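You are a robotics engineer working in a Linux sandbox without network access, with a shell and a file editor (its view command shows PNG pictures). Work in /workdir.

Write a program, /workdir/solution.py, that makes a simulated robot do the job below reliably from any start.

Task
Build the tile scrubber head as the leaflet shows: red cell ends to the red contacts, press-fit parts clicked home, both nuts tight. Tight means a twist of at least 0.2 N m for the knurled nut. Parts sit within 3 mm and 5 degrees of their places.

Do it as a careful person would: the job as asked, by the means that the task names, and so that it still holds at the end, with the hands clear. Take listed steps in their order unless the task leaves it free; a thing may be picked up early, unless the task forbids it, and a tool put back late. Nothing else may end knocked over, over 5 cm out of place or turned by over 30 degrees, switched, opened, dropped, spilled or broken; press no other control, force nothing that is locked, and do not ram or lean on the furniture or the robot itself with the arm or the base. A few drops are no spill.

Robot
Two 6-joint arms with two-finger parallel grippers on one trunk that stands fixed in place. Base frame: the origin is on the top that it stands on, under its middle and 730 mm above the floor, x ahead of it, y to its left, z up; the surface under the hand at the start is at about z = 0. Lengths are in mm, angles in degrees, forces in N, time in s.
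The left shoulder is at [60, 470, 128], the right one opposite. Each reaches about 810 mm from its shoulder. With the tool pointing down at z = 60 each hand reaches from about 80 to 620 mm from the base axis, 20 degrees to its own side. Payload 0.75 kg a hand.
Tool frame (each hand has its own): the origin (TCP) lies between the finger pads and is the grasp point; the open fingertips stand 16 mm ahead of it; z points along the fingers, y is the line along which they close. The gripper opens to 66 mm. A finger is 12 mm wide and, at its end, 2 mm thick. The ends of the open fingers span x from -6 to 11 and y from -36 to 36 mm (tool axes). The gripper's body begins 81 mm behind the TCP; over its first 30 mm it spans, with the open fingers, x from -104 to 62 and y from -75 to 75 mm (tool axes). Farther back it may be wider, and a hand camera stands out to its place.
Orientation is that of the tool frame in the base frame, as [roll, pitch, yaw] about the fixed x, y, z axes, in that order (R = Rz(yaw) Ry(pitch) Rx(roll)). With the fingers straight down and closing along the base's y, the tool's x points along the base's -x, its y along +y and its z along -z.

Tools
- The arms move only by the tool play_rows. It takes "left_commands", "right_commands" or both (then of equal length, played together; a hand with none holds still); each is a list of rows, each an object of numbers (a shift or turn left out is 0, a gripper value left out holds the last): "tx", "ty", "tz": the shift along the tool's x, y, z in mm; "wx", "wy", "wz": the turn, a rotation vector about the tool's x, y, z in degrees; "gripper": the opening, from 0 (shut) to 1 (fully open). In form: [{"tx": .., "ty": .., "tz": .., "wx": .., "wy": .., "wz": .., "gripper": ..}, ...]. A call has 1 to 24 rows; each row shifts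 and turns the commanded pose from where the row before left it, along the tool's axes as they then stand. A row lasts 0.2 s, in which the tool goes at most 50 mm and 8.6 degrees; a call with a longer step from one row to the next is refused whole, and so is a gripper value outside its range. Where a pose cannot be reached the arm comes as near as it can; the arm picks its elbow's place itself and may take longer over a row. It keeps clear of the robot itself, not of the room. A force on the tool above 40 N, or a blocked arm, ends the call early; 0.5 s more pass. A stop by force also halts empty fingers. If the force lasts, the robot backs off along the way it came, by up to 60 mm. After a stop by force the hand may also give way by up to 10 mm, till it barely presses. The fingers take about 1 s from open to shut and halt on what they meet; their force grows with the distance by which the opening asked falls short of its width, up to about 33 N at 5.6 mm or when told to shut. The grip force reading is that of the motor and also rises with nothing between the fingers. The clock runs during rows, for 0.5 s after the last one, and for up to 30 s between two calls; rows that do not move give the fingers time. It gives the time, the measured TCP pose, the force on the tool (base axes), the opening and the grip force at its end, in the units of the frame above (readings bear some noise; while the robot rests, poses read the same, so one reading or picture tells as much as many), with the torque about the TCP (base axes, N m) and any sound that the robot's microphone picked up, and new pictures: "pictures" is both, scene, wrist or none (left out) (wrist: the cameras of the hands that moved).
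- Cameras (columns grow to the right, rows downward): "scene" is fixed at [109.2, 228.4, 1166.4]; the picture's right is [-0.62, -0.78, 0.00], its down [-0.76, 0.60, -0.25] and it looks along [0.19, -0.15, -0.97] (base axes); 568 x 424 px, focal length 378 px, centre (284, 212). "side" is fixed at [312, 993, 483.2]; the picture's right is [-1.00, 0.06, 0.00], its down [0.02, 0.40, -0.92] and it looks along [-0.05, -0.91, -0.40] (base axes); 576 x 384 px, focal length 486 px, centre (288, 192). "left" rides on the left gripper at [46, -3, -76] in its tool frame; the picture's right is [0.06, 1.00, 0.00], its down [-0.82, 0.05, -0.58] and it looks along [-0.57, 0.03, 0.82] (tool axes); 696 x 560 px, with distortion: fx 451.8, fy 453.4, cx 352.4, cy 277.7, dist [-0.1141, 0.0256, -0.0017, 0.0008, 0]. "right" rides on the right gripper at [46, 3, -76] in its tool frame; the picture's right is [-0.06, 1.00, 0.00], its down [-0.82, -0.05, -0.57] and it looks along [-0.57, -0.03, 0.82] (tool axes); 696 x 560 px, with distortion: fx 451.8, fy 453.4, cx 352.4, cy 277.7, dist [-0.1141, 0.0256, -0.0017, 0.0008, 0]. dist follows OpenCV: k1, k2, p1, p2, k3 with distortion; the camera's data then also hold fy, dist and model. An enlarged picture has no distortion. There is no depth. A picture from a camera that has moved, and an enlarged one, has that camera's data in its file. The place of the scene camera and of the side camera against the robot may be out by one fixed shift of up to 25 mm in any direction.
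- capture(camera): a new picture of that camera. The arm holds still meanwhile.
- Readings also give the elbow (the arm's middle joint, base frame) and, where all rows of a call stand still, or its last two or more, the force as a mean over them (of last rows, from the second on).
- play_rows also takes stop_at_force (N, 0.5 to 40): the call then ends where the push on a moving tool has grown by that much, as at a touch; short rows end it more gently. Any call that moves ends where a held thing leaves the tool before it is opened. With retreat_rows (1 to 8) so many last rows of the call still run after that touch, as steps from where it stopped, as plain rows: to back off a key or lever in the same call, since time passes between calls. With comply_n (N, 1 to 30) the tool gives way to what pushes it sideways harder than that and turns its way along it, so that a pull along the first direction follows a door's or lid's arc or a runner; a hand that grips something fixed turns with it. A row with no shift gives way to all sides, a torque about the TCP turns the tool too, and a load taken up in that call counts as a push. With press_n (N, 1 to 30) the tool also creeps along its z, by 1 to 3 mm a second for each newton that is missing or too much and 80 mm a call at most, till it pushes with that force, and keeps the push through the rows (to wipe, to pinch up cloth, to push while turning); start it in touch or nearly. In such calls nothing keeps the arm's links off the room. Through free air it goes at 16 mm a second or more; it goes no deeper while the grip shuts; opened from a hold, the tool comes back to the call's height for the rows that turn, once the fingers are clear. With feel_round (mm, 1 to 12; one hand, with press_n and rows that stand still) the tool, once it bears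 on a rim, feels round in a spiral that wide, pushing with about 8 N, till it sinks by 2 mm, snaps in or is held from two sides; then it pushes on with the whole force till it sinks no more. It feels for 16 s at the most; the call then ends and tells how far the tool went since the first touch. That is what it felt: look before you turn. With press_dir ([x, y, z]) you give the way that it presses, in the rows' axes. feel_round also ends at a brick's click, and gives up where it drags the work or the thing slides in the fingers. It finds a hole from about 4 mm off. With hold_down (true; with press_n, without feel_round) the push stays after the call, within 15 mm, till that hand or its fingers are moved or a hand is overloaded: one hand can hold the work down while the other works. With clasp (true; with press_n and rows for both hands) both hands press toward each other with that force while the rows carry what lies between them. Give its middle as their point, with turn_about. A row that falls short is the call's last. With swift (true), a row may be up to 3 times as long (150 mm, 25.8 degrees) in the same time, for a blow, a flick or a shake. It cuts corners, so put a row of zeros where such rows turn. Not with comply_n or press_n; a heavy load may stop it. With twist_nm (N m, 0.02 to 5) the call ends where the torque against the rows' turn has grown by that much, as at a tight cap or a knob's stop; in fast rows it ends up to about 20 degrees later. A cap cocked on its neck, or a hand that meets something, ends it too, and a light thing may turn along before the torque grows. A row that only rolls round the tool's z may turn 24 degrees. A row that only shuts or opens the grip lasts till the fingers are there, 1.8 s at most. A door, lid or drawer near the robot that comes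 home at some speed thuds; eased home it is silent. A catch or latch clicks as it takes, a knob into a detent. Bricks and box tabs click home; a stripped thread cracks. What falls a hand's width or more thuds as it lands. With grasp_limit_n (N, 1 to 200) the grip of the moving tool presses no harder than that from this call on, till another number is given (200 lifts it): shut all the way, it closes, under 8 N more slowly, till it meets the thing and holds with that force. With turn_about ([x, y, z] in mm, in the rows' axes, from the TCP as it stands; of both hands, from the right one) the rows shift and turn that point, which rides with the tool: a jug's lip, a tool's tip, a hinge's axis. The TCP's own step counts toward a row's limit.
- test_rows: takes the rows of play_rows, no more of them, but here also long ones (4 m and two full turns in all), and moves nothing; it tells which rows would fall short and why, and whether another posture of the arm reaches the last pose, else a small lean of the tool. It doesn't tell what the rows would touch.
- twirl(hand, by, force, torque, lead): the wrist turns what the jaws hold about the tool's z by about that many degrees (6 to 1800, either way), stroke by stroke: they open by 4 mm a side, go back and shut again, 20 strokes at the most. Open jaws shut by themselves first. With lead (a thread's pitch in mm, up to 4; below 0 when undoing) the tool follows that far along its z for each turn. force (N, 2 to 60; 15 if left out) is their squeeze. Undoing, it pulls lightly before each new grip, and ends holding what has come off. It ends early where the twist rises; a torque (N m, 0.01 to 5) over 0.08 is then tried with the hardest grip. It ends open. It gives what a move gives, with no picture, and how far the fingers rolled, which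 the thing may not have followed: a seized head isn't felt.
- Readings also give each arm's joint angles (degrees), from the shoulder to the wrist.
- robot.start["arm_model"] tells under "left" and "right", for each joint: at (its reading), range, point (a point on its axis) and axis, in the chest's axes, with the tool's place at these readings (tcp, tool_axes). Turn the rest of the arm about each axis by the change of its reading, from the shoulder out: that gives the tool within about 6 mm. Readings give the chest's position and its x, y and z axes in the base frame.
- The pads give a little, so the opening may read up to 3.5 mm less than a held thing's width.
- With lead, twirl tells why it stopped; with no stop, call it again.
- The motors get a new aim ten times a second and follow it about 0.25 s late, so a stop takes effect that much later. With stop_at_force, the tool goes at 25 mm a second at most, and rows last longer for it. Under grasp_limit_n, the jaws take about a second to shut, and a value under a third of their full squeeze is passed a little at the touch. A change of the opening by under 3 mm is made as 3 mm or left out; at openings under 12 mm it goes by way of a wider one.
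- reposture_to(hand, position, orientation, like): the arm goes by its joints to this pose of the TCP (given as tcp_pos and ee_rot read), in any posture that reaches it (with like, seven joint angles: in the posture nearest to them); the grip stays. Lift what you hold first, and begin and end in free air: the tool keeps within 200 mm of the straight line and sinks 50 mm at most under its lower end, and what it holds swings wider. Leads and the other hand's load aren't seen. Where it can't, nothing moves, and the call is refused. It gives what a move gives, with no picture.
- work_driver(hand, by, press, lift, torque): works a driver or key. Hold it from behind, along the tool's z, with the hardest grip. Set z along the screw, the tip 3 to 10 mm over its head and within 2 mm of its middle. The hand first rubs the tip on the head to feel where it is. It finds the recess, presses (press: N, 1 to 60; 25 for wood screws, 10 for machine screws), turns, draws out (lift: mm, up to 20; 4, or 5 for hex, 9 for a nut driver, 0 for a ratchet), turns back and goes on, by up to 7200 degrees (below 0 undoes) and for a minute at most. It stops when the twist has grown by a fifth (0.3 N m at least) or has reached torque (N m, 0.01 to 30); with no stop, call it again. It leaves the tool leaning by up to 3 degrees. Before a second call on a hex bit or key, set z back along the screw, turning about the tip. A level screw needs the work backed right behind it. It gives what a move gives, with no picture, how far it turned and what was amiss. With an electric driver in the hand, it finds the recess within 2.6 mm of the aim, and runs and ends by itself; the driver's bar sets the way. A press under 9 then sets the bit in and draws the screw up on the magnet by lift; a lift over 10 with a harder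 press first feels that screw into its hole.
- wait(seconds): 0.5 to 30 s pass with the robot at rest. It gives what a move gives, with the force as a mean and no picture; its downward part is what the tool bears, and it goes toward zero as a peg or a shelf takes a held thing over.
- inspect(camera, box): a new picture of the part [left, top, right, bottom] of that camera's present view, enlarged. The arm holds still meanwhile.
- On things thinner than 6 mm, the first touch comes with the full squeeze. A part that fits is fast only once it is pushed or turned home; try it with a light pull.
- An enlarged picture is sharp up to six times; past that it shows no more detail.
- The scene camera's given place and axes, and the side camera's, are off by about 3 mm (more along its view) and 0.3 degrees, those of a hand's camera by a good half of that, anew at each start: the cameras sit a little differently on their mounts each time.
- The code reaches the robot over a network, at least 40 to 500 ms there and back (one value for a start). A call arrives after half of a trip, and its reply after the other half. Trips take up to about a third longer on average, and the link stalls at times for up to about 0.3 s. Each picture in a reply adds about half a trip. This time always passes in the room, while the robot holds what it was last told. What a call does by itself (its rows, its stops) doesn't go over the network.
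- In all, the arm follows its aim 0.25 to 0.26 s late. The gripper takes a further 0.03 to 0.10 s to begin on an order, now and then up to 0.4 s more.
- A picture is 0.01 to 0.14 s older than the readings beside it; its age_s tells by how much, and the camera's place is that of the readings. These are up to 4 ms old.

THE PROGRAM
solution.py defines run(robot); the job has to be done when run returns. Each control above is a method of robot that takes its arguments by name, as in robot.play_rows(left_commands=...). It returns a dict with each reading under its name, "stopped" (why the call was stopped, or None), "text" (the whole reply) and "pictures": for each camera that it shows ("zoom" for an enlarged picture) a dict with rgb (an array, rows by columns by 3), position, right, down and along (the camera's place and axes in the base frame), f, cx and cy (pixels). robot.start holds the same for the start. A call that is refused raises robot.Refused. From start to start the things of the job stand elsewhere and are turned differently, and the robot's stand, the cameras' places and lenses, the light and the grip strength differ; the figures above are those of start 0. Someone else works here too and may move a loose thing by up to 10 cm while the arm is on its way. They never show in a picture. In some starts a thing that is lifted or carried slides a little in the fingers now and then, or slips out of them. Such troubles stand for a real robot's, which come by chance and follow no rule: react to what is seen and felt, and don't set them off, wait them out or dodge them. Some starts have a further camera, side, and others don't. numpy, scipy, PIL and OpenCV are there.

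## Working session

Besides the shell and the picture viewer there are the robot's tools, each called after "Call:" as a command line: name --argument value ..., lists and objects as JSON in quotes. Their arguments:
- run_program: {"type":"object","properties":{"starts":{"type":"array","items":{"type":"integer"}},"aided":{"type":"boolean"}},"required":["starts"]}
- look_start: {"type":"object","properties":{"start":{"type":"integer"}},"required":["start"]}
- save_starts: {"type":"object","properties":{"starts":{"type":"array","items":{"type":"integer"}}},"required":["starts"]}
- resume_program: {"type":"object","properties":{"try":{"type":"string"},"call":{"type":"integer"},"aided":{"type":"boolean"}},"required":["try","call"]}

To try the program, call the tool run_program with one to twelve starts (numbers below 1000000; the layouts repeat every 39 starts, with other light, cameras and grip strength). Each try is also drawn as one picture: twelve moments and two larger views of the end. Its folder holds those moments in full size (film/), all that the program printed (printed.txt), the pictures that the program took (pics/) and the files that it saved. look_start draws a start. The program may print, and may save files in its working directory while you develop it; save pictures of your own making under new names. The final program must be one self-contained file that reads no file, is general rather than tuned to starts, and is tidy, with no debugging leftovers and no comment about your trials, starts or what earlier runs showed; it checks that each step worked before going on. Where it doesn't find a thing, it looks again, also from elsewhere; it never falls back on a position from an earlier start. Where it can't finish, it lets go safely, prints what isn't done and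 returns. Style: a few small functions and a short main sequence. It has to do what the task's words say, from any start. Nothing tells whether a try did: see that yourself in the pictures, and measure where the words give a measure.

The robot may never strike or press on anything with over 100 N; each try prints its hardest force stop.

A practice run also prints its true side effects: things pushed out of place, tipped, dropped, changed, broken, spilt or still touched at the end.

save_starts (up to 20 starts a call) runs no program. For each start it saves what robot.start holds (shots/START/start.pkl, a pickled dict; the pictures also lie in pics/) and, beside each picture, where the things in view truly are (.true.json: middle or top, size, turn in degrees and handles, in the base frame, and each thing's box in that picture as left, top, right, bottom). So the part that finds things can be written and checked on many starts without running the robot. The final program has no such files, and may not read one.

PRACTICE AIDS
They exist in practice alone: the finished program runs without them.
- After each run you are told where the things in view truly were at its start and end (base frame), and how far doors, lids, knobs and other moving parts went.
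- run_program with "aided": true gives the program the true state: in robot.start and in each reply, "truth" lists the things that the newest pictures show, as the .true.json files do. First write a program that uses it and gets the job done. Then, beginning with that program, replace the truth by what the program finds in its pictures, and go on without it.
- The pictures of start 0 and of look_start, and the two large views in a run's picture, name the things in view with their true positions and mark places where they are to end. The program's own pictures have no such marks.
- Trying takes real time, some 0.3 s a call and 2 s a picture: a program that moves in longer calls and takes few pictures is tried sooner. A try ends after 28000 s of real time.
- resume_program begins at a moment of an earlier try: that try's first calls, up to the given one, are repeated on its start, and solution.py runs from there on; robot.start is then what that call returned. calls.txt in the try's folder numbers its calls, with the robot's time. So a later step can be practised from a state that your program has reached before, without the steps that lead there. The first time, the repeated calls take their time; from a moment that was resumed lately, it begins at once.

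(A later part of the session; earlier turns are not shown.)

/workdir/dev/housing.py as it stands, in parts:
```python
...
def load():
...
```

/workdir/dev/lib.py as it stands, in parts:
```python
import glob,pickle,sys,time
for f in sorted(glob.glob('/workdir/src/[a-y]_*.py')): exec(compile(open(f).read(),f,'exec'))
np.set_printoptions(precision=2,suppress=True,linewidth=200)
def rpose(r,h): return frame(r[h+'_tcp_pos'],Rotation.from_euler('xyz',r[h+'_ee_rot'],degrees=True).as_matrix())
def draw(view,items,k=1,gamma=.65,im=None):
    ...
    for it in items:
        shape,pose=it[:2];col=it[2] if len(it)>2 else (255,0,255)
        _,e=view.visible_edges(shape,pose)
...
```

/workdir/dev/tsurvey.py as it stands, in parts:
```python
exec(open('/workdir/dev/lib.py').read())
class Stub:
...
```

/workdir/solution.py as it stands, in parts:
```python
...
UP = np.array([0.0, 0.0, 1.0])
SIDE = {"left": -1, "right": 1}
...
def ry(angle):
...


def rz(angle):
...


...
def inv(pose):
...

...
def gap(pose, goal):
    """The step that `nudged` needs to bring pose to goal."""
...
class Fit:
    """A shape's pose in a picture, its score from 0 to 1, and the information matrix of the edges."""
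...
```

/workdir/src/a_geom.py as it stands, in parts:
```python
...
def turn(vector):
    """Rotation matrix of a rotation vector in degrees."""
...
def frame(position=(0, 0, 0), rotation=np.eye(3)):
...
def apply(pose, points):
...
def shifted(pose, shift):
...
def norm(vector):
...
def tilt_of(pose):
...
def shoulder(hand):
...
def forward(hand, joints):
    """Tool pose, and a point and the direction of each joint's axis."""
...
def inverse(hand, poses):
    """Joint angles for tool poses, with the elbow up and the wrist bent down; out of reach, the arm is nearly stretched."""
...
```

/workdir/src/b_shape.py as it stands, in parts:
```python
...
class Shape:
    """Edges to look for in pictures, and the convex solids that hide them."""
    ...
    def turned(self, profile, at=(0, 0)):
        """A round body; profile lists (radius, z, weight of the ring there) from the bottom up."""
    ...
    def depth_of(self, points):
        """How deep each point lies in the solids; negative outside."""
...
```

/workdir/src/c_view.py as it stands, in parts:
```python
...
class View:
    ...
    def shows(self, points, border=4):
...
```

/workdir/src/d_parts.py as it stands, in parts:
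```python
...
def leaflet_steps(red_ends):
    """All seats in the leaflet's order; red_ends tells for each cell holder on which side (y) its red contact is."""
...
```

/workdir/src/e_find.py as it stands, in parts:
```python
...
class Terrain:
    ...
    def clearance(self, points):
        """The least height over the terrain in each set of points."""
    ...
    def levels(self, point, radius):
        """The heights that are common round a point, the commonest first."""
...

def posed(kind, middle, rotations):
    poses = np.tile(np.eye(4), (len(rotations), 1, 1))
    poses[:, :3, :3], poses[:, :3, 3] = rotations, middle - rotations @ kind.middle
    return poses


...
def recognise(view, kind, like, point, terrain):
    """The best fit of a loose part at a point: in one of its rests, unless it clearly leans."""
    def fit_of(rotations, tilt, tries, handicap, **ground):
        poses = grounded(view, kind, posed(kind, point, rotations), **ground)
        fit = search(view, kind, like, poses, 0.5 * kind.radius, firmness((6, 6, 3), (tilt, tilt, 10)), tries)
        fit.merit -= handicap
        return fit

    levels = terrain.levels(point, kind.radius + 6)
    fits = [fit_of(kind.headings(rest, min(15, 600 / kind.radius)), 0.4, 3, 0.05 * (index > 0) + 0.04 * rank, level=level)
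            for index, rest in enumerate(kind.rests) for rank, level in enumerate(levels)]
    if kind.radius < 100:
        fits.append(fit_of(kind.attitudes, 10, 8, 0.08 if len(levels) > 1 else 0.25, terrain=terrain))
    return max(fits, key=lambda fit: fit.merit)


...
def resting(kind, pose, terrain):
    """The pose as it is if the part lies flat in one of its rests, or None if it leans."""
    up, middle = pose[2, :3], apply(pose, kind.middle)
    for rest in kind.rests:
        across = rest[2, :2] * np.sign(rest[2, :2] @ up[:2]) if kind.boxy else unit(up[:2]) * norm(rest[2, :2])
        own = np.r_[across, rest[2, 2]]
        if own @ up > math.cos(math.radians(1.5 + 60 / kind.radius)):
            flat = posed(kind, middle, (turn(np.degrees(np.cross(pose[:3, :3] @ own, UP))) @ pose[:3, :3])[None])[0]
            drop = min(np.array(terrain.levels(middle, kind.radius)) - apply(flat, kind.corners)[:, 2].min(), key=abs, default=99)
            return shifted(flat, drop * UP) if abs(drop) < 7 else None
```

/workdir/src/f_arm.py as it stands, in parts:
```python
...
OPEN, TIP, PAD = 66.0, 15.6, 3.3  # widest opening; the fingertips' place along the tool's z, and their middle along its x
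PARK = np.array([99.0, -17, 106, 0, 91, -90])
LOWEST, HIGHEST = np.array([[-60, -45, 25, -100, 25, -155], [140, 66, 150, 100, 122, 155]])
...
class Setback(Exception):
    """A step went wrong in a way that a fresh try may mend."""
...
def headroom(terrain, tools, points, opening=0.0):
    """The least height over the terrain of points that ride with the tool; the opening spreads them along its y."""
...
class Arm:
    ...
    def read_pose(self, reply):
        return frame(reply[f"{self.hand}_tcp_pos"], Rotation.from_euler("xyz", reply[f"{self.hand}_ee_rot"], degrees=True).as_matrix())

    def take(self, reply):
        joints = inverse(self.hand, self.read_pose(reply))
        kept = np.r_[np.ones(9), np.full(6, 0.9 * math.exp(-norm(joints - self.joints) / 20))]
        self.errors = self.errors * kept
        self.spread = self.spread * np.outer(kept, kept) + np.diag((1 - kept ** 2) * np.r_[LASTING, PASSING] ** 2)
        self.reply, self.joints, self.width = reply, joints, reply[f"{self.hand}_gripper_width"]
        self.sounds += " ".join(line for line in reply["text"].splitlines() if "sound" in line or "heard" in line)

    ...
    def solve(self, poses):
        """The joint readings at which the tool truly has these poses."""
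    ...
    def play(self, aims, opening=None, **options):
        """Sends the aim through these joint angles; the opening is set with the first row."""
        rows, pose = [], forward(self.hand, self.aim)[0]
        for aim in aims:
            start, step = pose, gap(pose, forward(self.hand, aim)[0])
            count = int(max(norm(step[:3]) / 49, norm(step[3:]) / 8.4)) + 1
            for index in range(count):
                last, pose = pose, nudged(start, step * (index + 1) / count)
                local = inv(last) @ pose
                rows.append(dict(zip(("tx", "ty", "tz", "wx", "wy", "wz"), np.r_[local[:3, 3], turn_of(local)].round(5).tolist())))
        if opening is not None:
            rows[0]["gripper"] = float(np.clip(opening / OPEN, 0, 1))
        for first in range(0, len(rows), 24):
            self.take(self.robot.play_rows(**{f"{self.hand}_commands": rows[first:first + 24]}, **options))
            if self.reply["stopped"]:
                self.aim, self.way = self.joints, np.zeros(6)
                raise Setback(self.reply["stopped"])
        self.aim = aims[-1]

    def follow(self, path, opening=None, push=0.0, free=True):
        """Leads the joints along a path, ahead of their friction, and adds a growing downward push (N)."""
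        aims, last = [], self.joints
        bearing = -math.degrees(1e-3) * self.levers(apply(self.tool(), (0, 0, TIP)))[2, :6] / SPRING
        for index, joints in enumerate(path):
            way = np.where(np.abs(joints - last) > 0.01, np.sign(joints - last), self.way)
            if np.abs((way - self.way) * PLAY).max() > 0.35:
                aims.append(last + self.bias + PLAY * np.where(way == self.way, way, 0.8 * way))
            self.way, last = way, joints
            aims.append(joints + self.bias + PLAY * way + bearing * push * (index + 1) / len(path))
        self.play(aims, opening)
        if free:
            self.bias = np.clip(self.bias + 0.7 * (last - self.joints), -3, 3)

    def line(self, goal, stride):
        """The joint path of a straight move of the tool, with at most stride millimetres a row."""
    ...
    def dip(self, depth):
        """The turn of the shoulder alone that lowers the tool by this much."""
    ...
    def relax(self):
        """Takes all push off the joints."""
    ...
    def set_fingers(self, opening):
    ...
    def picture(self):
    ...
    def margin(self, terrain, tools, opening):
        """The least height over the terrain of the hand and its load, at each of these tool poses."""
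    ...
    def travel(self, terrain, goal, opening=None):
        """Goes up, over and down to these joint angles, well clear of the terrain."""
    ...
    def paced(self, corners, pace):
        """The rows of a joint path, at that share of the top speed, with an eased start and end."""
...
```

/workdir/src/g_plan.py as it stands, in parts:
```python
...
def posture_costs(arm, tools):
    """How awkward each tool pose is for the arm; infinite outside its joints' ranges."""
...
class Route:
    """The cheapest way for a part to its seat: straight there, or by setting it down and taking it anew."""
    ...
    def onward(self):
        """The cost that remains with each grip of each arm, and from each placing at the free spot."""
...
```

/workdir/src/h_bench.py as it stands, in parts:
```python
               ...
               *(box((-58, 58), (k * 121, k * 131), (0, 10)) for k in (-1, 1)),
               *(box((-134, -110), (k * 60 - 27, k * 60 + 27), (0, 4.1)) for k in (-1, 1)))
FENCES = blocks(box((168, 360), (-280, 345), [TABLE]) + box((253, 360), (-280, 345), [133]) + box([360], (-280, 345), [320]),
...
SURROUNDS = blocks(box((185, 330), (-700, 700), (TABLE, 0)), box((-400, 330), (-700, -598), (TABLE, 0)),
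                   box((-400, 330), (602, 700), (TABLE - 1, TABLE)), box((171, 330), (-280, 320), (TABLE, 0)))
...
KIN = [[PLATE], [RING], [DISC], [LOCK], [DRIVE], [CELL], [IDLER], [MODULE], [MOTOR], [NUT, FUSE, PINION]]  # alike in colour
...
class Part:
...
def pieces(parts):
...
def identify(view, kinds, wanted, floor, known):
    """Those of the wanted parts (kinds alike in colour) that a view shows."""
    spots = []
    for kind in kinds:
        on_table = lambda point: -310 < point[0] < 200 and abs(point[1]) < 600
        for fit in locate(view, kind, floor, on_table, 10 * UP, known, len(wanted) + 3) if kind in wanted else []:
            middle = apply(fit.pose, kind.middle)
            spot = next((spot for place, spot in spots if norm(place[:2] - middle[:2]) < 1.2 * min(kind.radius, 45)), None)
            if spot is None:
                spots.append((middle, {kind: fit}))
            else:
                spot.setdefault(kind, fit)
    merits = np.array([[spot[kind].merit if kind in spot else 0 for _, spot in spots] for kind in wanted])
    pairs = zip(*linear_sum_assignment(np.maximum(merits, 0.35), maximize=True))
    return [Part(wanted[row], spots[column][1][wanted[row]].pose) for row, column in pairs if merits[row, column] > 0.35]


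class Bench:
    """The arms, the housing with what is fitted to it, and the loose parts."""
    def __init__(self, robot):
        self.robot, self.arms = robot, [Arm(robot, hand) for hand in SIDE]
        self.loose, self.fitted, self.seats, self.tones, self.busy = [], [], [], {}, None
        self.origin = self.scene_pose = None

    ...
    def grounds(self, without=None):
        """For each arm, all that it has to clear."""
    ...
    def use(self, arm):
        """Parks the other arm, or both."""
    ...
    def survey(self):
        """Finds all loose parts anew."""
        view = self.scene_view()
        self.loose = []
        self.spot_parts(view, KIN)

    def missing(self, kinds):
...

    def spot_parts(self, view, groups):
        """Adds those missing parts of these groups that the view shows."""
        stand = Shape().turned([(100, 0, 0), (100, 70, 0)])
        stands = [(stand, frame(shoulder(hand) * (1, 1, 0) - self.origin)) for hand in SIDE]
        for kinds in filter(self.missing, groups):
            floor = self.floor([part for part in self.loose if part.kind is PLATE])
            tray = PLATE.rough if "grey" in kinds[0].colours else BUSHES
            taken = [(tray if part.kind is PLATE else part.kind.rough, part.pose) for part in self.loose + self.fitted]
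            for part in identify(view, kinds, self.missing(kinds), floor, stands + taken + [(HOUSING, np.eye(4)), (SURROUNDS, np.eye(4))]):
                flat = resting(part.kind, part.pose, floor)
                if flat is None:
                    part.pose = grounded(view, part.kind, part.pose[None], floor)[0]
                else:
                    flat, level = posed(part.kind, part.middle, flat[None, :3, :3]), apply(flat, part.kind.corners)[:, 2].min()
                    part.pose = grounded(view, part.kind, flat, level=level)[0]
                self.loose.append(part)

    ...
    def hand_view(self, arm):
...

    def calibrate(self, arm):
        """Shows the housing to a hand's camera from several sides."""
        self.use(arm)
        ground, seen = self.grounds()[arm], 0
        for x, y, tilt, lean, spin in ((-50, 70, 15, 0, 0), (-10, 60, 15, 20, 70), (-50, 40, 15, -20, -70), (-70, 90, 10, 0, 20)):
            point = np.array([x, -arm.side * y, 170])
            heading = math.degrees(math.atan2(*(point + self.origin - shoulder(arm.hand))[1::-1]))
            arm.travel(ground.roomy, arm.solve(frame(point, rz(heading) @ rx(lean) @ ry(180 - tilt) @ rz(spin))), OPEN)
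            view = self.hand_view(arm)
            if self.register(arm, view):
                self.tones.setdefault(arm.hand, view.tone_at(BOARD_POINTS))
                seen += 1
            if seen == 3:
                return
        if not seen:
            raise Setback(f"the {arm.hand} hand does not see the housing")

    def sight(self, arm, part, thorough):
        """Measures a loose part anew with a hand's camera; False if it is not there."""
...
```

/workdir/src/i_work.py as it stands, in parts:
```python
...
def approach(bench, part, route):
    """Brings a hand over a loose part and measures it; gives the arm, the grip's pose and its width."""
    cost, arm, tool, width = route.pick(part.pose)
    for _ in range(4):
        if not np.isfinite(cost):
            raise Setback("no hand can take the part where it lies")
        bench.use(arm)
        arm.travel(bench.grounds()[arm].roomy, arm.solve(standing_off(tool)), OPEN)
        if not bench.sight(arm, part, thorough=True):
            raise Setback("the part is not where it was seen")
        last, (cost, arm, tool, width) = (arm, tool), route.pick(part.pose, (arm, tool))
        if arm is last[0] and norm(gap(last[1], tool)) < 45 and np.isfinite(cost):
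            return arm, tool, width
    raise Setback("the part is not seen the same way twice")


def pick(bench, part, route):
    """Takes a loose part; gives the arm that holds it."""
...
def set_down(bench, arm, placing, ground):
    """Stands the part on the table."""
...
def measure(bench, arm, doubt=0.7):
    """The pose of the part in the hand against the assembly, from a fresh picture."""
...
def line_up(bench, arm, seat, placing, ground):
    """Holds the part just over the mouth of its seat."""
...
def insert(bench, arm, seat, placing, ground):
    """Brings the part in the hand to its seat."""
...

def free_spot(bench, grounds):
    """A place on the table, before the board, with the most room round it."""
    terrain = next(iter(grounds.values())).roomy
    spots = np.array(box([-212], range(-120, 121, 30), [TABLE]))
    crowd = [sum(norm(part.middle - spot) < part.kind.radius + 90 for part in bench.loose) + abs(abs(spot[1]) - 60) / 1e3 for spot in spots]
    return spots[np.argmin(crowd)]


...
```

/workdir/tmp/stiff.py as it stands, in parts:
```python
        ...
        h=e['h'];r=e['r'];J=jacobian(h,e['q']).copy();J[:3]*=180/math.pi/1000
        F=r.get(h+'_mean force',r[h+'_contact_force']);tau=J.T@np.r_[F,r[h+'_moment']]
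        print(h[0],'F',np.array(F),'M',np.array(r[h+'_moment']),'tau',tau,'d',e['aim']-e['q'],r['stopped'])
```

```bash
cd /workdir; python3 - <<'E'
p='src/e_find.py';s=open(p).read()
s=s.replace('''def posed(kind, middle, rotations):''','''def support(kind, pose, terrain):
    """The height of the terrain under a part's core."""
    middle = apply(pose, kind.middle)
    return -float(terrain.clearance((middle + 0.7 * (apply(pose, kind.skin) - middle)) * (1, 1, 0)))


def posed(kind, middle, rotations):''')
s=s.replace('''        fit.merit -= handicap
''','''        fit.merit -= handicap + 0.25 * ("level" in ground and abs(support(kind, fit.pose, terrain) - ground["level"]) > 2)
''')
s=s.replace('''0.4, 3, 0.05 * (index > 0) + 0.04 * rank, level=level)
            for index, rest in enumerate(kind.rests) for rank, level in enumerate(levels)]''','''0.4, 3, 0.05 * (index > 0), level=level)
            for index, rest in enumerate(kind.rests) for level in levels]''')
s=s.replace('''            drop = min(np.array(terrain.levels(middle, kind.radius)) - apply(flat, kind.corners)[:, 2].min(), key=abs, default=99)
''','''            drop = support(kind, flat, terrain) - apply(flat, kind.corners)[:, 2].min()
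''')
open(p,'w').write(s)
p='src/h_bench.py';s=open(p).read()
s=s.replace("(k * 60 - 27, k * 60 + 27)","(k * 60 - 34, k * 60 + 34)")
s=s.replace('''    merits = np.array([[spot[kind].merit if kind in spot else 0 for _, spot in spots] for kind in wanted])
    pairs = zip(*linear_sum_assignment(np.maximum(merits, 0.35), maximize=True))
    return [Part(wanted[row], spots[column][1][wanted[row]].pose) for row, column in pairs if merits[row, column] > 0.35]''',
'''    merits = np.array([[spot[kind].merit + spot[kind].score if kind in spot else 0 for _, spot in spots] for kind in wanted])
    pairs = zip(*linear_sum_assignment(np.maximum(merits, 0.6), maximize=True))
    return [Part(wanted[row], spots[column][1][wanted[row]].pose) for row, column in pairs if merits[row, column] > 0.6]''')
s=s.replace("stand = Shape().turned([(100, 0, 0), (100, 70, 0)])","stand = Shape().turned([(125, 0, 0), (125, 70, 0)])")
open(p,'w').write(s)
E
(OMP_NUM_THREADS=1 python3 dev/tsurvey.py 0 1 2 3 4 > tmp/o1.txt 2>&1 &  OMP_NUM_THREADS=1 python3 dev/tsurvey.py 5 6 7 8 9 > tmp/o2.txt 2>&1; wait); cat tmp/o1.txt tmp/o2.txt | grep -v shift | sed 's/\[np.float.*//'
```

```text
start 0 origin [392.9    5.11  17.  ] 11.3s missing [] 
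   battery cell [ 0.71  0.38 -0.  ] tilt 0 true 5 [-122.73   60.24   13.  ]
start 1 origin [395.5  -41.87  17.  ] 10.5s missing [] 
   brush ring [-1.68  5.38  4.97] tilt 13 true 17 [ 102.09 -451.55   17.97]
   motor [ 1.59 -0.1   2.33] tilt 22 true 0 [131.36 334.96  25.33]
   battery cell [-0.82  0.72  6.18] tilt -12 true 5 [-124.05   60.79   19.18]
start 2 origin [388.96   7.72  17.  ] 10.2s missing ['brush lock'] 
   idler gear [-0.28 -0.45  0.21] tilt 34 true 39 [-172.37  286.73    0.21]
   idler gear [-1.25 -1.85  3.84] tilt 55 true 56 [ 59.66 456.33   5.84]
start 3 origin [396.9    1.46  17.  ] 10.5s missing [] 
   battery cell [ 0.63  0.33 -0.  ] tilt -0 true 5 [-122.79   60.16   13.  ]
start 4 origin [397.97  15.82  17.  ] 10.7s missing [] 
   pinion [-5.82 -7.66 14.59] tilt 107 true 104 [114.54 459.38   5.59]
   battery cell [ 0.63  0.06 -0.  ] tilt 0 true 5 [-123.01   60.1    13.  ]
start 5 origin [390.43  -0.26  17.  ] 10.8s missing [] 
   motor [-4.71 -3.79  8.04] tilt 163 true 90 [156.78 339.8   22.04]
   battery cell [0.79 0.5  0.  ] tilt -0 true 5 [-122.72   60.09   13.  ]
start 6 origin [399.17  -0.29  17.  ] 10.6s missing ['motor'] 
  none for motor
   battery cell [ 0.97  0.63 -0.  ] tilt -0 true 5 [-122.69   60.26   13.  ]
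start 7 origin [390.76 -45.77  17.  ] 10.6s missing [] 
   drive gear [-2.76 -4.26  5.12] tilt 33 true 34 [144.83 465.44  22.12]
   battery cell [ 0.74  0.17 -0.  ] tilt -0 true 5 [-122.67   59.86   13.  ]
start 8 origin [403.66  -1.28  17.  ] 10.7s missing [] 
   idler gear [-0.46 -0.31  2.06] tilt 9 true 0 [118.09 437.75  10.06]
   battery cell [ 0.58  0.25 -0.  ] tilt 0 true 5 [-122.88   60.31   13.  ]
start 9 origin [405.25   8.98  17.  ] 10.5s missing [] 
   motor [-4.35 -2.83 10.97] tilt 17 true 90 [143.05 357.19  24.97]
   battery cell [ 0.58  0.07 -0.  ] tilt 0 true 5 [-123.03   60.08   13.  ]
```

```bash
cd /workdir; python3 - <<'E'
p='src/f_arm.py';s=open(p).read()
s=s.replace('''    def follow(self, path,''','''    def reposture(self, joints):
        """Goes to these joint angles through free air, and so sets the aim afresh."""
        pose = forward(self.hand, joints)[0]
        self.take(self.robot.reposture_to(hand=self.hand, position=pose[:3, 3].tolist(), like=np.insert(joints, 2, 0).tolist(),
                                          orientation=Rotation.from_matrix(pose[:3, :3]).as_euler("xyz", degrees=True).tolist()))
        self.aim, self.way = joints, np.zeros(6)

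    def follow(self, path,''')
open(p,'w').write(s)

p='src/h_bench.py';s=open(p).read()
s=s.replace('''        self.loose, self.fitted, self.seats, self.tones, self.busy = [], [], [], {}, None
''','''        self.loose, self.fitted, self.phantoms, self.seats, self.tones, self.busy = [], [], [], [], {}, None
''')
s=s.replace('''        self.spot_parts(view, KIN)
''','''        self.spot_parts(view, KIN, pieces(self.phantoms) + [(HOUSING, np.eye(4))])
''')
s=s.replace('''    def spot_parts(self, view, groups):
        """Adds those missing parts of these groups that the view shows."""''','''    def spot_parts(self, view, groups, ignored=()):
        """Adds those missing parts of these groups that the view shows outside the ignored shapes."""''')
s=s.replace("stands + taken + [(HOUSING, np.eye(4)), (SURROUNDS, np.eye(4))]","[*stands, *taken, *ignored, (SURROUNDS, np.eye(4))]")
s=s.replace('''    def calibrate(self, arm):''','''    def overlook(self, point):
        """The view of a hand's camera from well above a point."""
        options = []
        for arm, ground in self.grounds().items():
            heading = math.degrees(math.atan2(*(point + self.origin - shoulder(arm.hand))[1::-1]))
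            cameras = [frame(point, rz(heading) @ ry(180 - tilt) @ rz(90)) @ frame(-280 * UP) for tilt in range(-10, 50, 5)]
            tools = np.array(cameras) @ inv(arm.mount)
            costs = posture_costs(arm, tools) + 5 * tools[:, 2, :3] @ arm.mount[:3, 2] + 99 * (arm.margin(ground.roomy, tools, OPEN) < 25)
            options.append((costs.min() + (arm is not self.busy), arm, ground, tools[costs.argmin()]))
        _, arm, ground, tool = min(options, key=lambda option: option[0])
        self.use(arm)
        arm.travel(ground.roomy, arm.solve(tool), OPEN)
        return self.hand_view(arm)

    def find(self, kind):
        """Sees to it that a loose part of this kind is known, if need be by looking all over the bench."""
        group = [kinds for kinds in KIN if kind in kinds]
        for point in [None, *OUTLOOKS]:
            if any(part.kind is kind for part in self.loose):
                return
            if point is None:
                self.survey()
            else:
                self.spot_parts(self.overlook(point), group, [(HOUSING, np.eye(4))] * bool(point.any()))
        if not any(part.kind is kind for part in self.loose):
            raise Setback("the part is nowhere to be seen")

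    def calibrate(self, arm):''')
s=s.replace('''STILL =''','''OUTLOOKS = np.array([(0, 0, 0), (-100, 520, 0), (80, 500, 0), (90, 260, 0), (-150, 260, 0), (-200, 0, 0), (120, -20, 0), (-150, -260, 0),
                     (90, -260, 0), (80, -480, 0), (-100, -500, 0)], float)
STILL =''')
open(p,'w').write(s)

p='src/i_work.py';s=open(p).read()
s=s.replace('''        if not bench.sight(arm, part, thorough=True):
            raise Setback''','''        if not bench.sight(arm, part, thorough=True):
            bench.phantoms = [*bench.phantoms[-1:], part]
            raise Setback''')
old=s[s.index("def free_spot("):]
new='''def screw_down(bench, arm, seat, placing, ground):
    """Runs the nut in the hand down its stud and tightens it."""
    part, width = arm.load, arm.width
    height = line_up(bench, arm, seat, placing, ground)[2, 3] - placing[2, 3]
    arm.follow([arm.joints + arm.dip(depth) for depth in np.linspace(0, height - seat.depth + 7, 7)[1:]], free=False)
    pose = measure(bench, arm)
    for _ in range(8):
        arm.take(bench.robot.twirl(hand=arm.hand, by=360, force=15, torque=0.3, lead=1.0))
        arm.aim = arm.joints + arm.bias
        bench.hand_view(arm)
        if "twist" in arm.reply["text"]:
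            break
    arm.load = None
    arm.follow(arm.line(shifted(arm.tool(), 25 * UP), 8))
    part.pose = seated_pose(bench, arm, seat, placing).pose
    arm.follow(arm.line(shifted(arm.tool(), 40 * UP), 20))
    arm.reposture(arm.joints)
    bench.fitted.append(part)


def free_spot(bench):
    """A place on the table, before the board, with the most room round it."""
    spots = np.array(box([-212], range(-120, 121, 30), [TABLE]))
    crowd = [sum(norm(part.middle - spot) < part.kind.radius + 90 for part in bench.loose) + abs(abs(spot[1]) - 60) / 1e3 for spot in spots]
    return spots[np.argmin(crowd)]


def fit_part(bench, seat):
    """Brings a part of the seat's kind to that seat."""
    arm = next((arm for arm in bench.arms if arm.load), None)
    if not arm:
        bench.find(seat.kind)
    part = arm.load if arm else min((part for part in bench.loose if part.kind is seat.kind), key=lambda part: norm(part.middle - seat.pose[:3, 3]))
    route = Route(seat, bench.grounds(part), free_spot(bench))
    for _ in range(5):
        arm = arm if arm and arm.load else pick(bench, part, route)
        placing, final = route.place(arm)
        if final:
            return (screw_down if seat.kind is NUT else insert)(bench, arm, seat, placing, route.grounds[arm])
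        set_down(bench, arm, placing, route.grounds[arm])
    raise Setback("the part could not be turned the right way up")
'''
s=s.replace(old,new)
open(p,'w').write(s)
E
cat > src/z_main.py <<'E'
# ---------------------------------------------------------------- the job

def recover(bench):
    """After a setback, lifts the busy hand clear and, unless it still holds its part, looks the bench over anew."""
    arm = bench.busy
    if arm:
        arm.relax()
        if arm.load and arm.width < 2.5:
            arm.load = None
        if not arm.load:
            arm.set_fingers(min(arm.width + 6, OPEN))
        arm.follow(arm.line(shifted(arm.tool(), 30 * UP), 8), free=False)
    if not (arm and arm.load):
        bench.survey()


def persist(bench, step, *details, tries=4):
    """Does a step, and after a setback tries it again."""
    for attempt in range(tries):
        try:
            if attempt:
                recover(bench)
            return step(*details)
        except Setback as setback:
            trouble = setback
    raise trouble


def run(robot):
    bench = Bench(robot)
    try:
        for arm in bench.arms:
            arm.reposture(PARK)
        persist(bench, bench.survey)
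        for arm in bench.arms:
            persist(bench, bench.calibrate, arm)
        for seat in bench.seats:
            persist(bench, fit_part, bench, seat)
    except Setback as setback:
        print(f"Stopped: {setback}. Not fitted:", ", ".join(seat.kind.name for seat in bench.seats[len(bench.fitted):]) or "all parts")
    bench.use(None)
E
cat > dev/fake.py <<'E'
exec(open('/workdir/dev/lib.py').read());exec(open('/workdir/src/z_main.py').read())
class Fake:
    def __init__(s,start):
        s.start=start;s.T={h:rpose(start,h) for h in SIDE};s.w={h:66. for h in SIDE};s.t=0;s.n=0;s.catch=10;s.worst=99
    def reply(s):
        r=dict(stopped=None,text='twist',pictures={h:None for h in SIDE},time=s.t);s.n+=1;s.t+=.8
        for h in SIDE:
            r[h+'_tcp_pos']=s.T[h][:3,3];r[h+'_ee_rot']=Rotation.from_matrix(s.T[h][:3,:3]).as_euler('xyz',degrees=True);r[h+'_gripper_width']=s.w[h]
            r[h+'_contact_force']=r[h+'_mean force']=r[h+'_moment']=[0,0,0]
        return r
    def play_rows(s,**k):
        for h in SIDE:
            for r in k.get(h+'_commands',[]):
                t=np.array([r.get(a,0) for a in ('tx','ty','tz')]);w=np.array([r.get(a,0) for a in ('wx','wy','wz')])
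                assert norm(t)<=50 and norm(w)<=8.6
                s.T[h]=s.T[h]@frame(t,turn(w));s.t+=.2
                if 'gripper' in r: s.w[h]=66*r['gripper'] or s.catch
                q=inverse(h,s.T[h]);e=forward(h,q)
                if norm(gap(e[0],s.T[h]))>.01 or (q<LOWEST-8).any() or (q>HIGHEST+6).any(): print('   RANGE',h,q)
                if e[1][2][1]-B.origin[1]<-560 if B.origin is not None else 0: print('   ELBOW',e[1][2])
        return s.reply()
    def reposture_to(s,hand,position,orientation,like): s.T[hand]=frame(position,Rotation.from_euler('xyz',orientation,degrees=True).as_matrix());return s.reply()
    def twirl(s,**k): return s.reply()
PLAY=PLAY*0
KINDS={k.name:k for g in KIN for k in g}
def survey(b):
    d=pickle.load(open(f'/workdir/tmp/survey{S}.pkl','rb'));b.origin=d[-1]
    for a in b.arms: a.origin=b.origin
    if not b.seats: b.loose=[Part(KINDS[n],p) for n,p in d[:-1]];b.seats=leaflet_steps([-1,-1])
class V:
    screens=[]
    def tone_at(s,p): return 0
Bench.survey=survey;Bench.hand_view=lambda b,a:(a.picture(),V())[1];Bench.register=lambda b,a,v:True
Bench.sight=lambda b,a,p,thorough:(a.picture(),True)[1];Bench.spot_parts=lambda *a:None
def check_hold(arm,view,doubt,screens=()): return Fit(arm.tool()@arm.hold,1)
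def seated_pose(b,a,seat,pose): return Fit(seat.pose,1)
_ap=approach
def approach(b,p,r):
    a,t,w=_ap(b,p,r);b.robot.catch=w-1
    h=inv(p.pose)@t
    print('  pick %s tilt %.0f at %s: %s w%.0f tooltilt %.0f inhand %.0f q'%(p.kind.name,tilt_of(p.pose),p.middle.round(),a.hand,w,180-tilt_of(t),180-tilt_of(h)),a.solve(t).round(),'cost %.1f'%r.pick(p.pose)[0]);return a,t,w
_pl=Route.place
def place(r,a):
    p,f=_pl(r,a);t=p@inv(a.hold);print('     ->','seat' if f else 'stage tilt %.0f'%tilt_of(p),'tooltilt %.0f'%(180-tilt_of(t)),a.solve(t).round(),'t=%.0f cpu %.0f'%(a.robot.t,time.process_time()-T0));return p,f
Route.place=place
for S in map(int,sys.argv[1:]):
    print('START',S);T0=time.process_time()
    L=pickle.load(open(f'/workdir/runs/010_start{S}/log.pkl','rb'));R=Fake(L['start']);B=Bench(R)
    for a in B.arms: a.reposture(PARK)
    B.survey()
    for a in B.arms: B.calibrate(a)
    for seat in B.seats:
        try: fit_part(B,seat)
        except Setback as e:
            print('  SETBACK',seat.kind.name,e)
            for a in B.arms: a.load=None
    print(' end t=%.0f calls %d cpu %.0f'%(R.t,R.n,time.process_time()-T0))
E
OMP_NUM_THREADS=1 timeout 500 python3 dev/fake.py 0 2>&1 | head -90
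```

```text
START 0
   ELBOW [  75.47 -574.68  415.06]
   ELBOW [  69.87 -565.65  418.44]
   ELBOW [  65.09 -556.23  421.49]
   ELBOW [  74.76 -572.36  415.93]
  pick fuse tilt 90 at [111. 172.   7.]: left w20 tooltilt 0 inhand 90 q [34. 41. 64.  0. 75. 61.] cost 24.0
     -> stage tilt 90 tooltilt 0 [ 77.  43.  63.  -0.  73. -13.] t=65 cpu 2
   ELBOW [  77.97 -583.45  411.56]
   ELBOW [  83.56 -618.75  394.31]
   ELBOW [  88.75 -651.54  372.57]
   ELBOW [  88.62 -662.6   363.98]
   ELBOW [  80.4 -637.8  383. ]
   ELBOW [  73.41 -611.13  399.11]
   ELBOW [  67.77 -582.94  412.23]
   RANGE right [ 79.5   23.88  24.35  -9.08 130.21 -20.08]
   RANGE right [ 78.32  29.33  19.42  -9.63 132.58 -15.86]
   RANGE right [ 78.32  34.22  19.42  -9.63 132.58 -15.86]
   RANGE right [ 78.32  39.1   19.42  -9.63 132.58 -15.86]
   RANGE right [ 78.32  43.99  19.42  -9.63 132.58 -15.86]
   RANGE right [ 78.32  48.88  19.42  -9.63 132.58 -15.86]
   RANGE right [ 78.32  53.77  19.42  -9.63 132.58 -15.86]
   RANGE right [ 78.32  58.66  19.42  -9.63 132.58 -15.86]
   RANGE right [ 78.32  62.57  19.42  -9.63 132.58 -15.86]
   RANGE right [ 78.32  64.52  19.42  -9.63 132.58 -15.86]
   RANGE right [ 78.32  64.52  19.42  -9.63 132.58 -15.86]
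  pick fuse tilt 90 at [-212.  -60.  -10.]: right w20 tooltilt 37 inhand 52 q [ 78.  55.  50.  -8. 112. -13.] cost 15.1
   RANGE right [ 78.22  62.56  25.05  -9.34 128.93 -15.31]
     -> seat tooltilt 53 [ 69.  61.  32. -52.  71.  80.] t=102 cpu 2
   ELBOW [  64.34 -560.16  420.32]
   ELBOW [  67.2  -575.4   415.12]
   ELBOW [  70.63 -590.22  409.13]
   ELBOW [  74.61 -604.57  402.37]
   ELBOW [  79.11 -618.41  394.85]
   ELBOW [  84.09 -631.67  386.61]
   ELBOW [  83.69 -619.57  393.84]
   ELBOW [  78.06 -584.05  411.31]
  pick control module tilt 1 at [140.  -3.  13.]: left w22 tooltilt 30 inhand 30 q [ 38.  60.  31.  24.  70. 125.] cost 6.5
     -> seat tooltilt 30 [ 48.  47.  51.  23.  61. 130.] t=166 cpu 3
  SETBACK motor no hand can take the part where it lies
  pick cell tilt 90 at [-123.   60.   13.]: left w18 tooltilt 0 inhand 90 q [ 63.  27.  89.   0.  64. -27.] cost 1.5
     -> seat tooltilt 0 [ 55.  34.  72.   0.  74. -35.] t=211 cpu 4
   ELBOW [  77.79 -582.34  412.01]
   ELBOW [  78.65 -601.13  403.79]
   ELBOW [  71.07 -586.91  410.5 ]
   ELBOW [  64.85 -571.97  416.41]
   ELBOW [  60.05 -556.43  421.48]
  pick cell tilt 90 at [-123.  -60.   13.]: right w18 tooltilt 0 inhand 90 q [ 63.  28.  86.  -0.  66. -27.] cost 1.5
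     -> seat tooltilt 0 [ 56.  35.  69.   0.  76. -34.] t=260 cpu 5
   ELBOW [  61.74 -560.13  420.36]
   ELBOW [  68.49 -580.01  413.35]
   ELBOW [  77.48 -598.83  404.94]
   ELBOW [  78.01 -583.69  411.46]
  pick idler gear tilt 0 at [137. 249.   8.]: left w14 tooltilt 0 inhand 0 q [  25.   37.   70.   -0.   73. -112.] cost 1.2
     -> seat tooltilt 0 [ 54.  47.  45.  -0.  88. -51.] t=307 cpu 6
  pick idler gear tilt 0 at [ 60. 335.   8.]: left w14 tooltilt 8 inhand 8 q [ 19.  15. 107.  -1.  50.   6.] cost 1.9
     -> seat tooltilt 7 [55. 48. 43.  1. 82. -5.] t=345 cpu 6
  pick pinion tilt 0 at [111. 430.   8.]: left w11 tooltilt 0 inhand 0 q [ 4. 24. 92. -0. 63. 66.] cost 1.2
     -> seat tooltilt 0 [  51.   51.   36.    0.   93. -129.] t=381 cpu 7
  pick drive gear tilt 0 at [ 61. 175.  25.]: left w11 tooltilt 0 inhand 0 q [ 36.  31.  77.  -0.  72. -16.] cost 0.0
     -> seat tooltilt 0 [ 51.  37.  59.  -0.  84. -39.] t=429 cpu 8
  pick drive gear tilt 0 at [ 61. 258.  25.]: left w11 tooltilt 15 inhand 15 q [ 28.  15. 106.  -2.  44.   6.] cost 1.0
     -> seat tooltilt 15 [57. 51. 35.  1. 78. -3.] t=464 cpu 9
  pick sole plate tilt 0 at [-129.  372.   12.]: left w6 tooltilt 8 inhand 8 q [ 22.  -7. 137.   2.  58.  14.] cost 0.2
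     -> seat tooltilt 8 [  57.   45.   45.   -6.   86. -123.] t=502 cpu 9
  pick knurled nut tilt 0 at [-157. -173.    7.]: right w26 tooltilt 0 inhand 0 q [ 60.  10. 116.  -0.  54. -27.] cost 0.3
     -> seat tooltilt 0 [ 60.  44.  47.  -0.  89. -75.] t=550 cpu 10
   ELBOW [  59.42 -562.44  419.64]
   ELBOW [  68.13 -596.73  406.34]
   ELBOW [  81.21 -627.86  389.21]
   ELBOW [  83.14 -616.08  395.82]
   ELBOW [  77.66 -581.5   412.35]
  pick knurled nut tilt 0 at [ -2. 433.   7.]: left w26 tooltilt 15 inhand 15 q [  5.  16. 108.   1.  71.   2.] cost 1.1
     -> seat tooltilt 15 [  53.   47.   43.   -9.   78. -141.] t=586 cpu 11
  pick driving disc tilt 0 at [ -70. -214.    8.]: right w39 tooltilt 22 inhand 22 q [39. 26. 94.  9. 81. 22.] cost 2.1
     -> seat tooltilt 22 [ 54.  47.  43.  14.  72. 141.] t=626 cpu 12
  pick driving disc tilt 17 at [-165. -378.    7.]: right w39 tooltilt 7 inhand 22 q [ 32. -12. 143.  -3.  56.  20.] cost 2.3
     -> seat tooltilt 22 [  57.   25.   82.  -18.   57. -130.] t=673 cpu 13
  pick brush ring tilt 0 at [  80. -215.   15.]: right w22 tooltilt 0 inhand 0 q [ 32.  40.  63.  -0.  77. -88.] cost 7.6
     -> stage tilt 0 tooltilt 0 [ 70.  17. 106.   0.  57.  55.] t=721 cpu 13
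   ELBOW [  59.57 -555.29  421.81]
   ELBOW [  61.57 -562.53  419.61]
   ELBOW [  63.87 -569.67  417.23]
   ELBOW [  66.48 -576.68  414.67]
   ELBOW [  69.4  -583.55  411.93]
   ELBOW [  72.62 -590.28  409.02]
   ELBOW [  76.12 -596.84  405.94]
   ELBOW [  79.91 -603.23  402.69]
   ELBOW [  78.07 -584.12  411.29]
  pick brush ring tilt 0 at [-212.  -60.   -2.]: left w22 tooltilt 0 inhand 0 q [72. 44. 60.  0. 77. -3.] cost 0.3
     -> seat tooltilt 0 [ 52.  27.  74.  -0.  80. 112.] t=760 cpu 14
```

```bash
cd /workdir; cat > tmp/d2.py <<'E'
import sys;sys.argv=['x']
exec(open('/workdir/dev/fake.py').read())
S=0;L=pickle.load(open(f'/workdir/runs/010_start{S}/log.pkl','rb'));R=Fake(L['start']);B=Bench(R)
for a in B.arms: a.reposture(PARK)
B.survey();G=B.grounds();l,r=B.arms
print(r.tool(PARK),r.margin(G[r].roomy,r.tool(PARK),66))
goal=np.array([63,28,86,0,66,-27.])
for q in r.paced([PARK,goal],.9): 
    T=r.tool(q);print(q.round(),T[:3,3].round(),headroom(G[r].roomy,T,FINGER_POINTS,66),headroom(G[r].roomy,T,BODY_POINTS))
m=[p for p in B.loose if p.kind is MOTOR][0]
rt=Route(B.seats[2],B.grounds(m),free_spot(B))
print(len(rt.grips.costs),[np.sort(rt.final[a])[:5] for a in B.arms],[np.sort(rt.costs(a,m.pose[None])[0][0])[:5] for a in B.arms],rt.onward[1])
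E
OMP_NUM_THREADS=1 python3 tmp/d2.py
```

```text
[[   0.99    0.16   -0.   -375.08]
 [   0.16   -0.99    0.   -208.81]
 [  -0.     -0.     -1.    220.67]
 [   0.      0.      0.      1.  ]] 222.06944
[ 98. -16. 105.   0.  90. -88.] [-371. -201.  218.] 219.02287 307.62286
[ 96. -13. 104.   0.  89. -85.] [-363. -187.  211.] 212.49382 301.0938
[ 94. -10. 103.   0.  87. -80.] [-352. -170.  202.] 203.51912 292.11914
[ 91.  -7. 102.   0.  85. -76.] [-339. -153.  192.] 193.64828 282.2483
[ 88.  -4. 100.   0.  84. -72.] [-324. -137.  181.] 182.89203 -608.50793
[ 86.  -1.  99.   0.  82. -67.] [-308. -123.  170.] 171.26372 -620.1363
[ 84.   2.  97.   0.  80. -63.] [-291. -109.  157.] 158.77939 -632.6206
[ 81.   6.  96.   0.  78. -58.] [-273.  -97.  144.] 145.45773 -645.94226
[ 78.   9.  95.   0.  77. -54.] [-254.  -87.  130.] 131.31998 -660.08
[ 76.  12.  93.   0.  75. -50.] [-234.  -78.  115.] 116.38992 -675.0101
[ 74.  15.  92.   0.  73. -45.] [-213.  -70.   99.] 100.69384 151.64198
[ 71.  18.  90.   0.  72. -41.] [-191.  -64.   83.] 67.26044 134.99144
[ 68.  21.  89.   0.  70. -37.] [-170.  -60.   66.] 30.125051 117.85176
[ 66.  24.  88.   0.  68. -32.] [-147.  -58.   48.] 10.76256 65.45819
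[ 64.  27.  87.   0.  67. -29.] [-129.  -58.   33.] 11.74741 50.74741
[ 63.  28.  86.   0.  66. -27.] [-120.  -58.   26.] -20.755009 43.24499
100 [array([inf, inf, inf, inf, inf]), array([inf, inf, inf, inf, inf])] [array([0.  , 0.  , 0.  , 0.  , 0.08]), array([inf, inf, inf, inf, inf])] [inf inf inf inf inf inf inf inf inf inf inf inf inf]
```

```bash
cd /workdir; cat >> tmp/d2.py <<'E'
g=rt.grips
print(sorted(set((round(180-tilt_of(p)),round(apply(p,(PAD,0,TIP))[2],1)) for p in g.poses)))
E
OMP_NUM_THREADS=1 python3 tmp/d2.py | tail -1; python3 - <<'E'
exec(open('/workdir/dev/lib.py').read())
print(MOTOR.rough.depth_of(np.array([[15.5,0,30.],[15.5,0,20],[0,15.5,20],[0,15.5,33],[0,15.5,40]])))
for s in MOTOR.rough.solids: print(s.min(0),s.max(0))
E
```

```text
[(0, np.float64(3.3)), (7, np.float64(3.3)), (8, np.float64(3.3)), (45, np.float64(15.7)), (52, np.float64(15.9)), (60, np.float64(14.2)), (75, np.float64(3.9)), (75, np.float64(4.9)), (82, np.float64(4.7)), (82, np.float64(5.2)), (82, np.float64(16.5)), (90, np.float64(5.5)), (97, np.float64(5.8)), (97, np.float64(6.3)), (97, np.float64(17.5)), (97, np.float64(18.0)), (98, np.float64(5.8)), (98, np.float64(6.3)), (98, np.float64(17.5)), (98, np.float64(18.0)), (105, np.float64(6.1)), (105, np.float64(7.1)), (105, np.float64(17.8)), (105, np.float64(18.8)), (112, np.float64(6.3)), (112, np.float64(18.1)), (112, np.float64(19.5)), (113, np.float64(6.3)), (113, np.float64(7.8)), (113, np.float64(18.1)), (113, np.float64(19.5)), (120, np.float64(6.6)), (120, np.float64(8.5)), (120, np.float64(18.4)), (120, np.float64(20.2)), (128, np.float64(6.8)), (128, np.float64(9.2)), (128, np.float64(18.6)), (128, np.float64(20.9)), (135, np.float64(7.1)), (135, np.float64(9.7)), (135, np.float64(18.8)), (135, np.float64(21.5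)), (135, np.float64(33.2)), (142, np.float64(7.2)), (142, np.float64(10.3)), (142, np.float64(19.0)), (142, np.float64(22.0)), (150, np.float64(7.4)), (150, np.float64(10.7)), (150, np.float64(19.2)), (150, np.float64(22.4)), (158, np.float64(7.5)), (158, np.float64(11.0)), (158, np.float64(19.3)), (158, np.float64(22.8)), (165, np.float64(7.6)), (165, np.float64(11.3)), (165, np.float64(19.4)), (165, np.float64(23.0)), (172, np.float64(7.7)), (172, np.float64(11.4)), (172, np.float64(19.4)), (180, np.float64(7.7)), (180, np.float64(11.5)), (180, np.float64(19.5))]
[-1.1  -1.47 -1.47 -1.72 -6.1 ]
[-14. -14.   0.] [14. 14.  2.]
[-14. -14.   2.] [14.  14.  31.1]
[-14.  -14.   31.1] [14.   14.   31.11]
[-13.7  -13.7   31.11] [13.7 13.7 32.9]
[-13.7 -13.7  32.9] [13.7 13.7 33.9]
[-2.  -2.  33.9] [ 2.  2. 45.]
```

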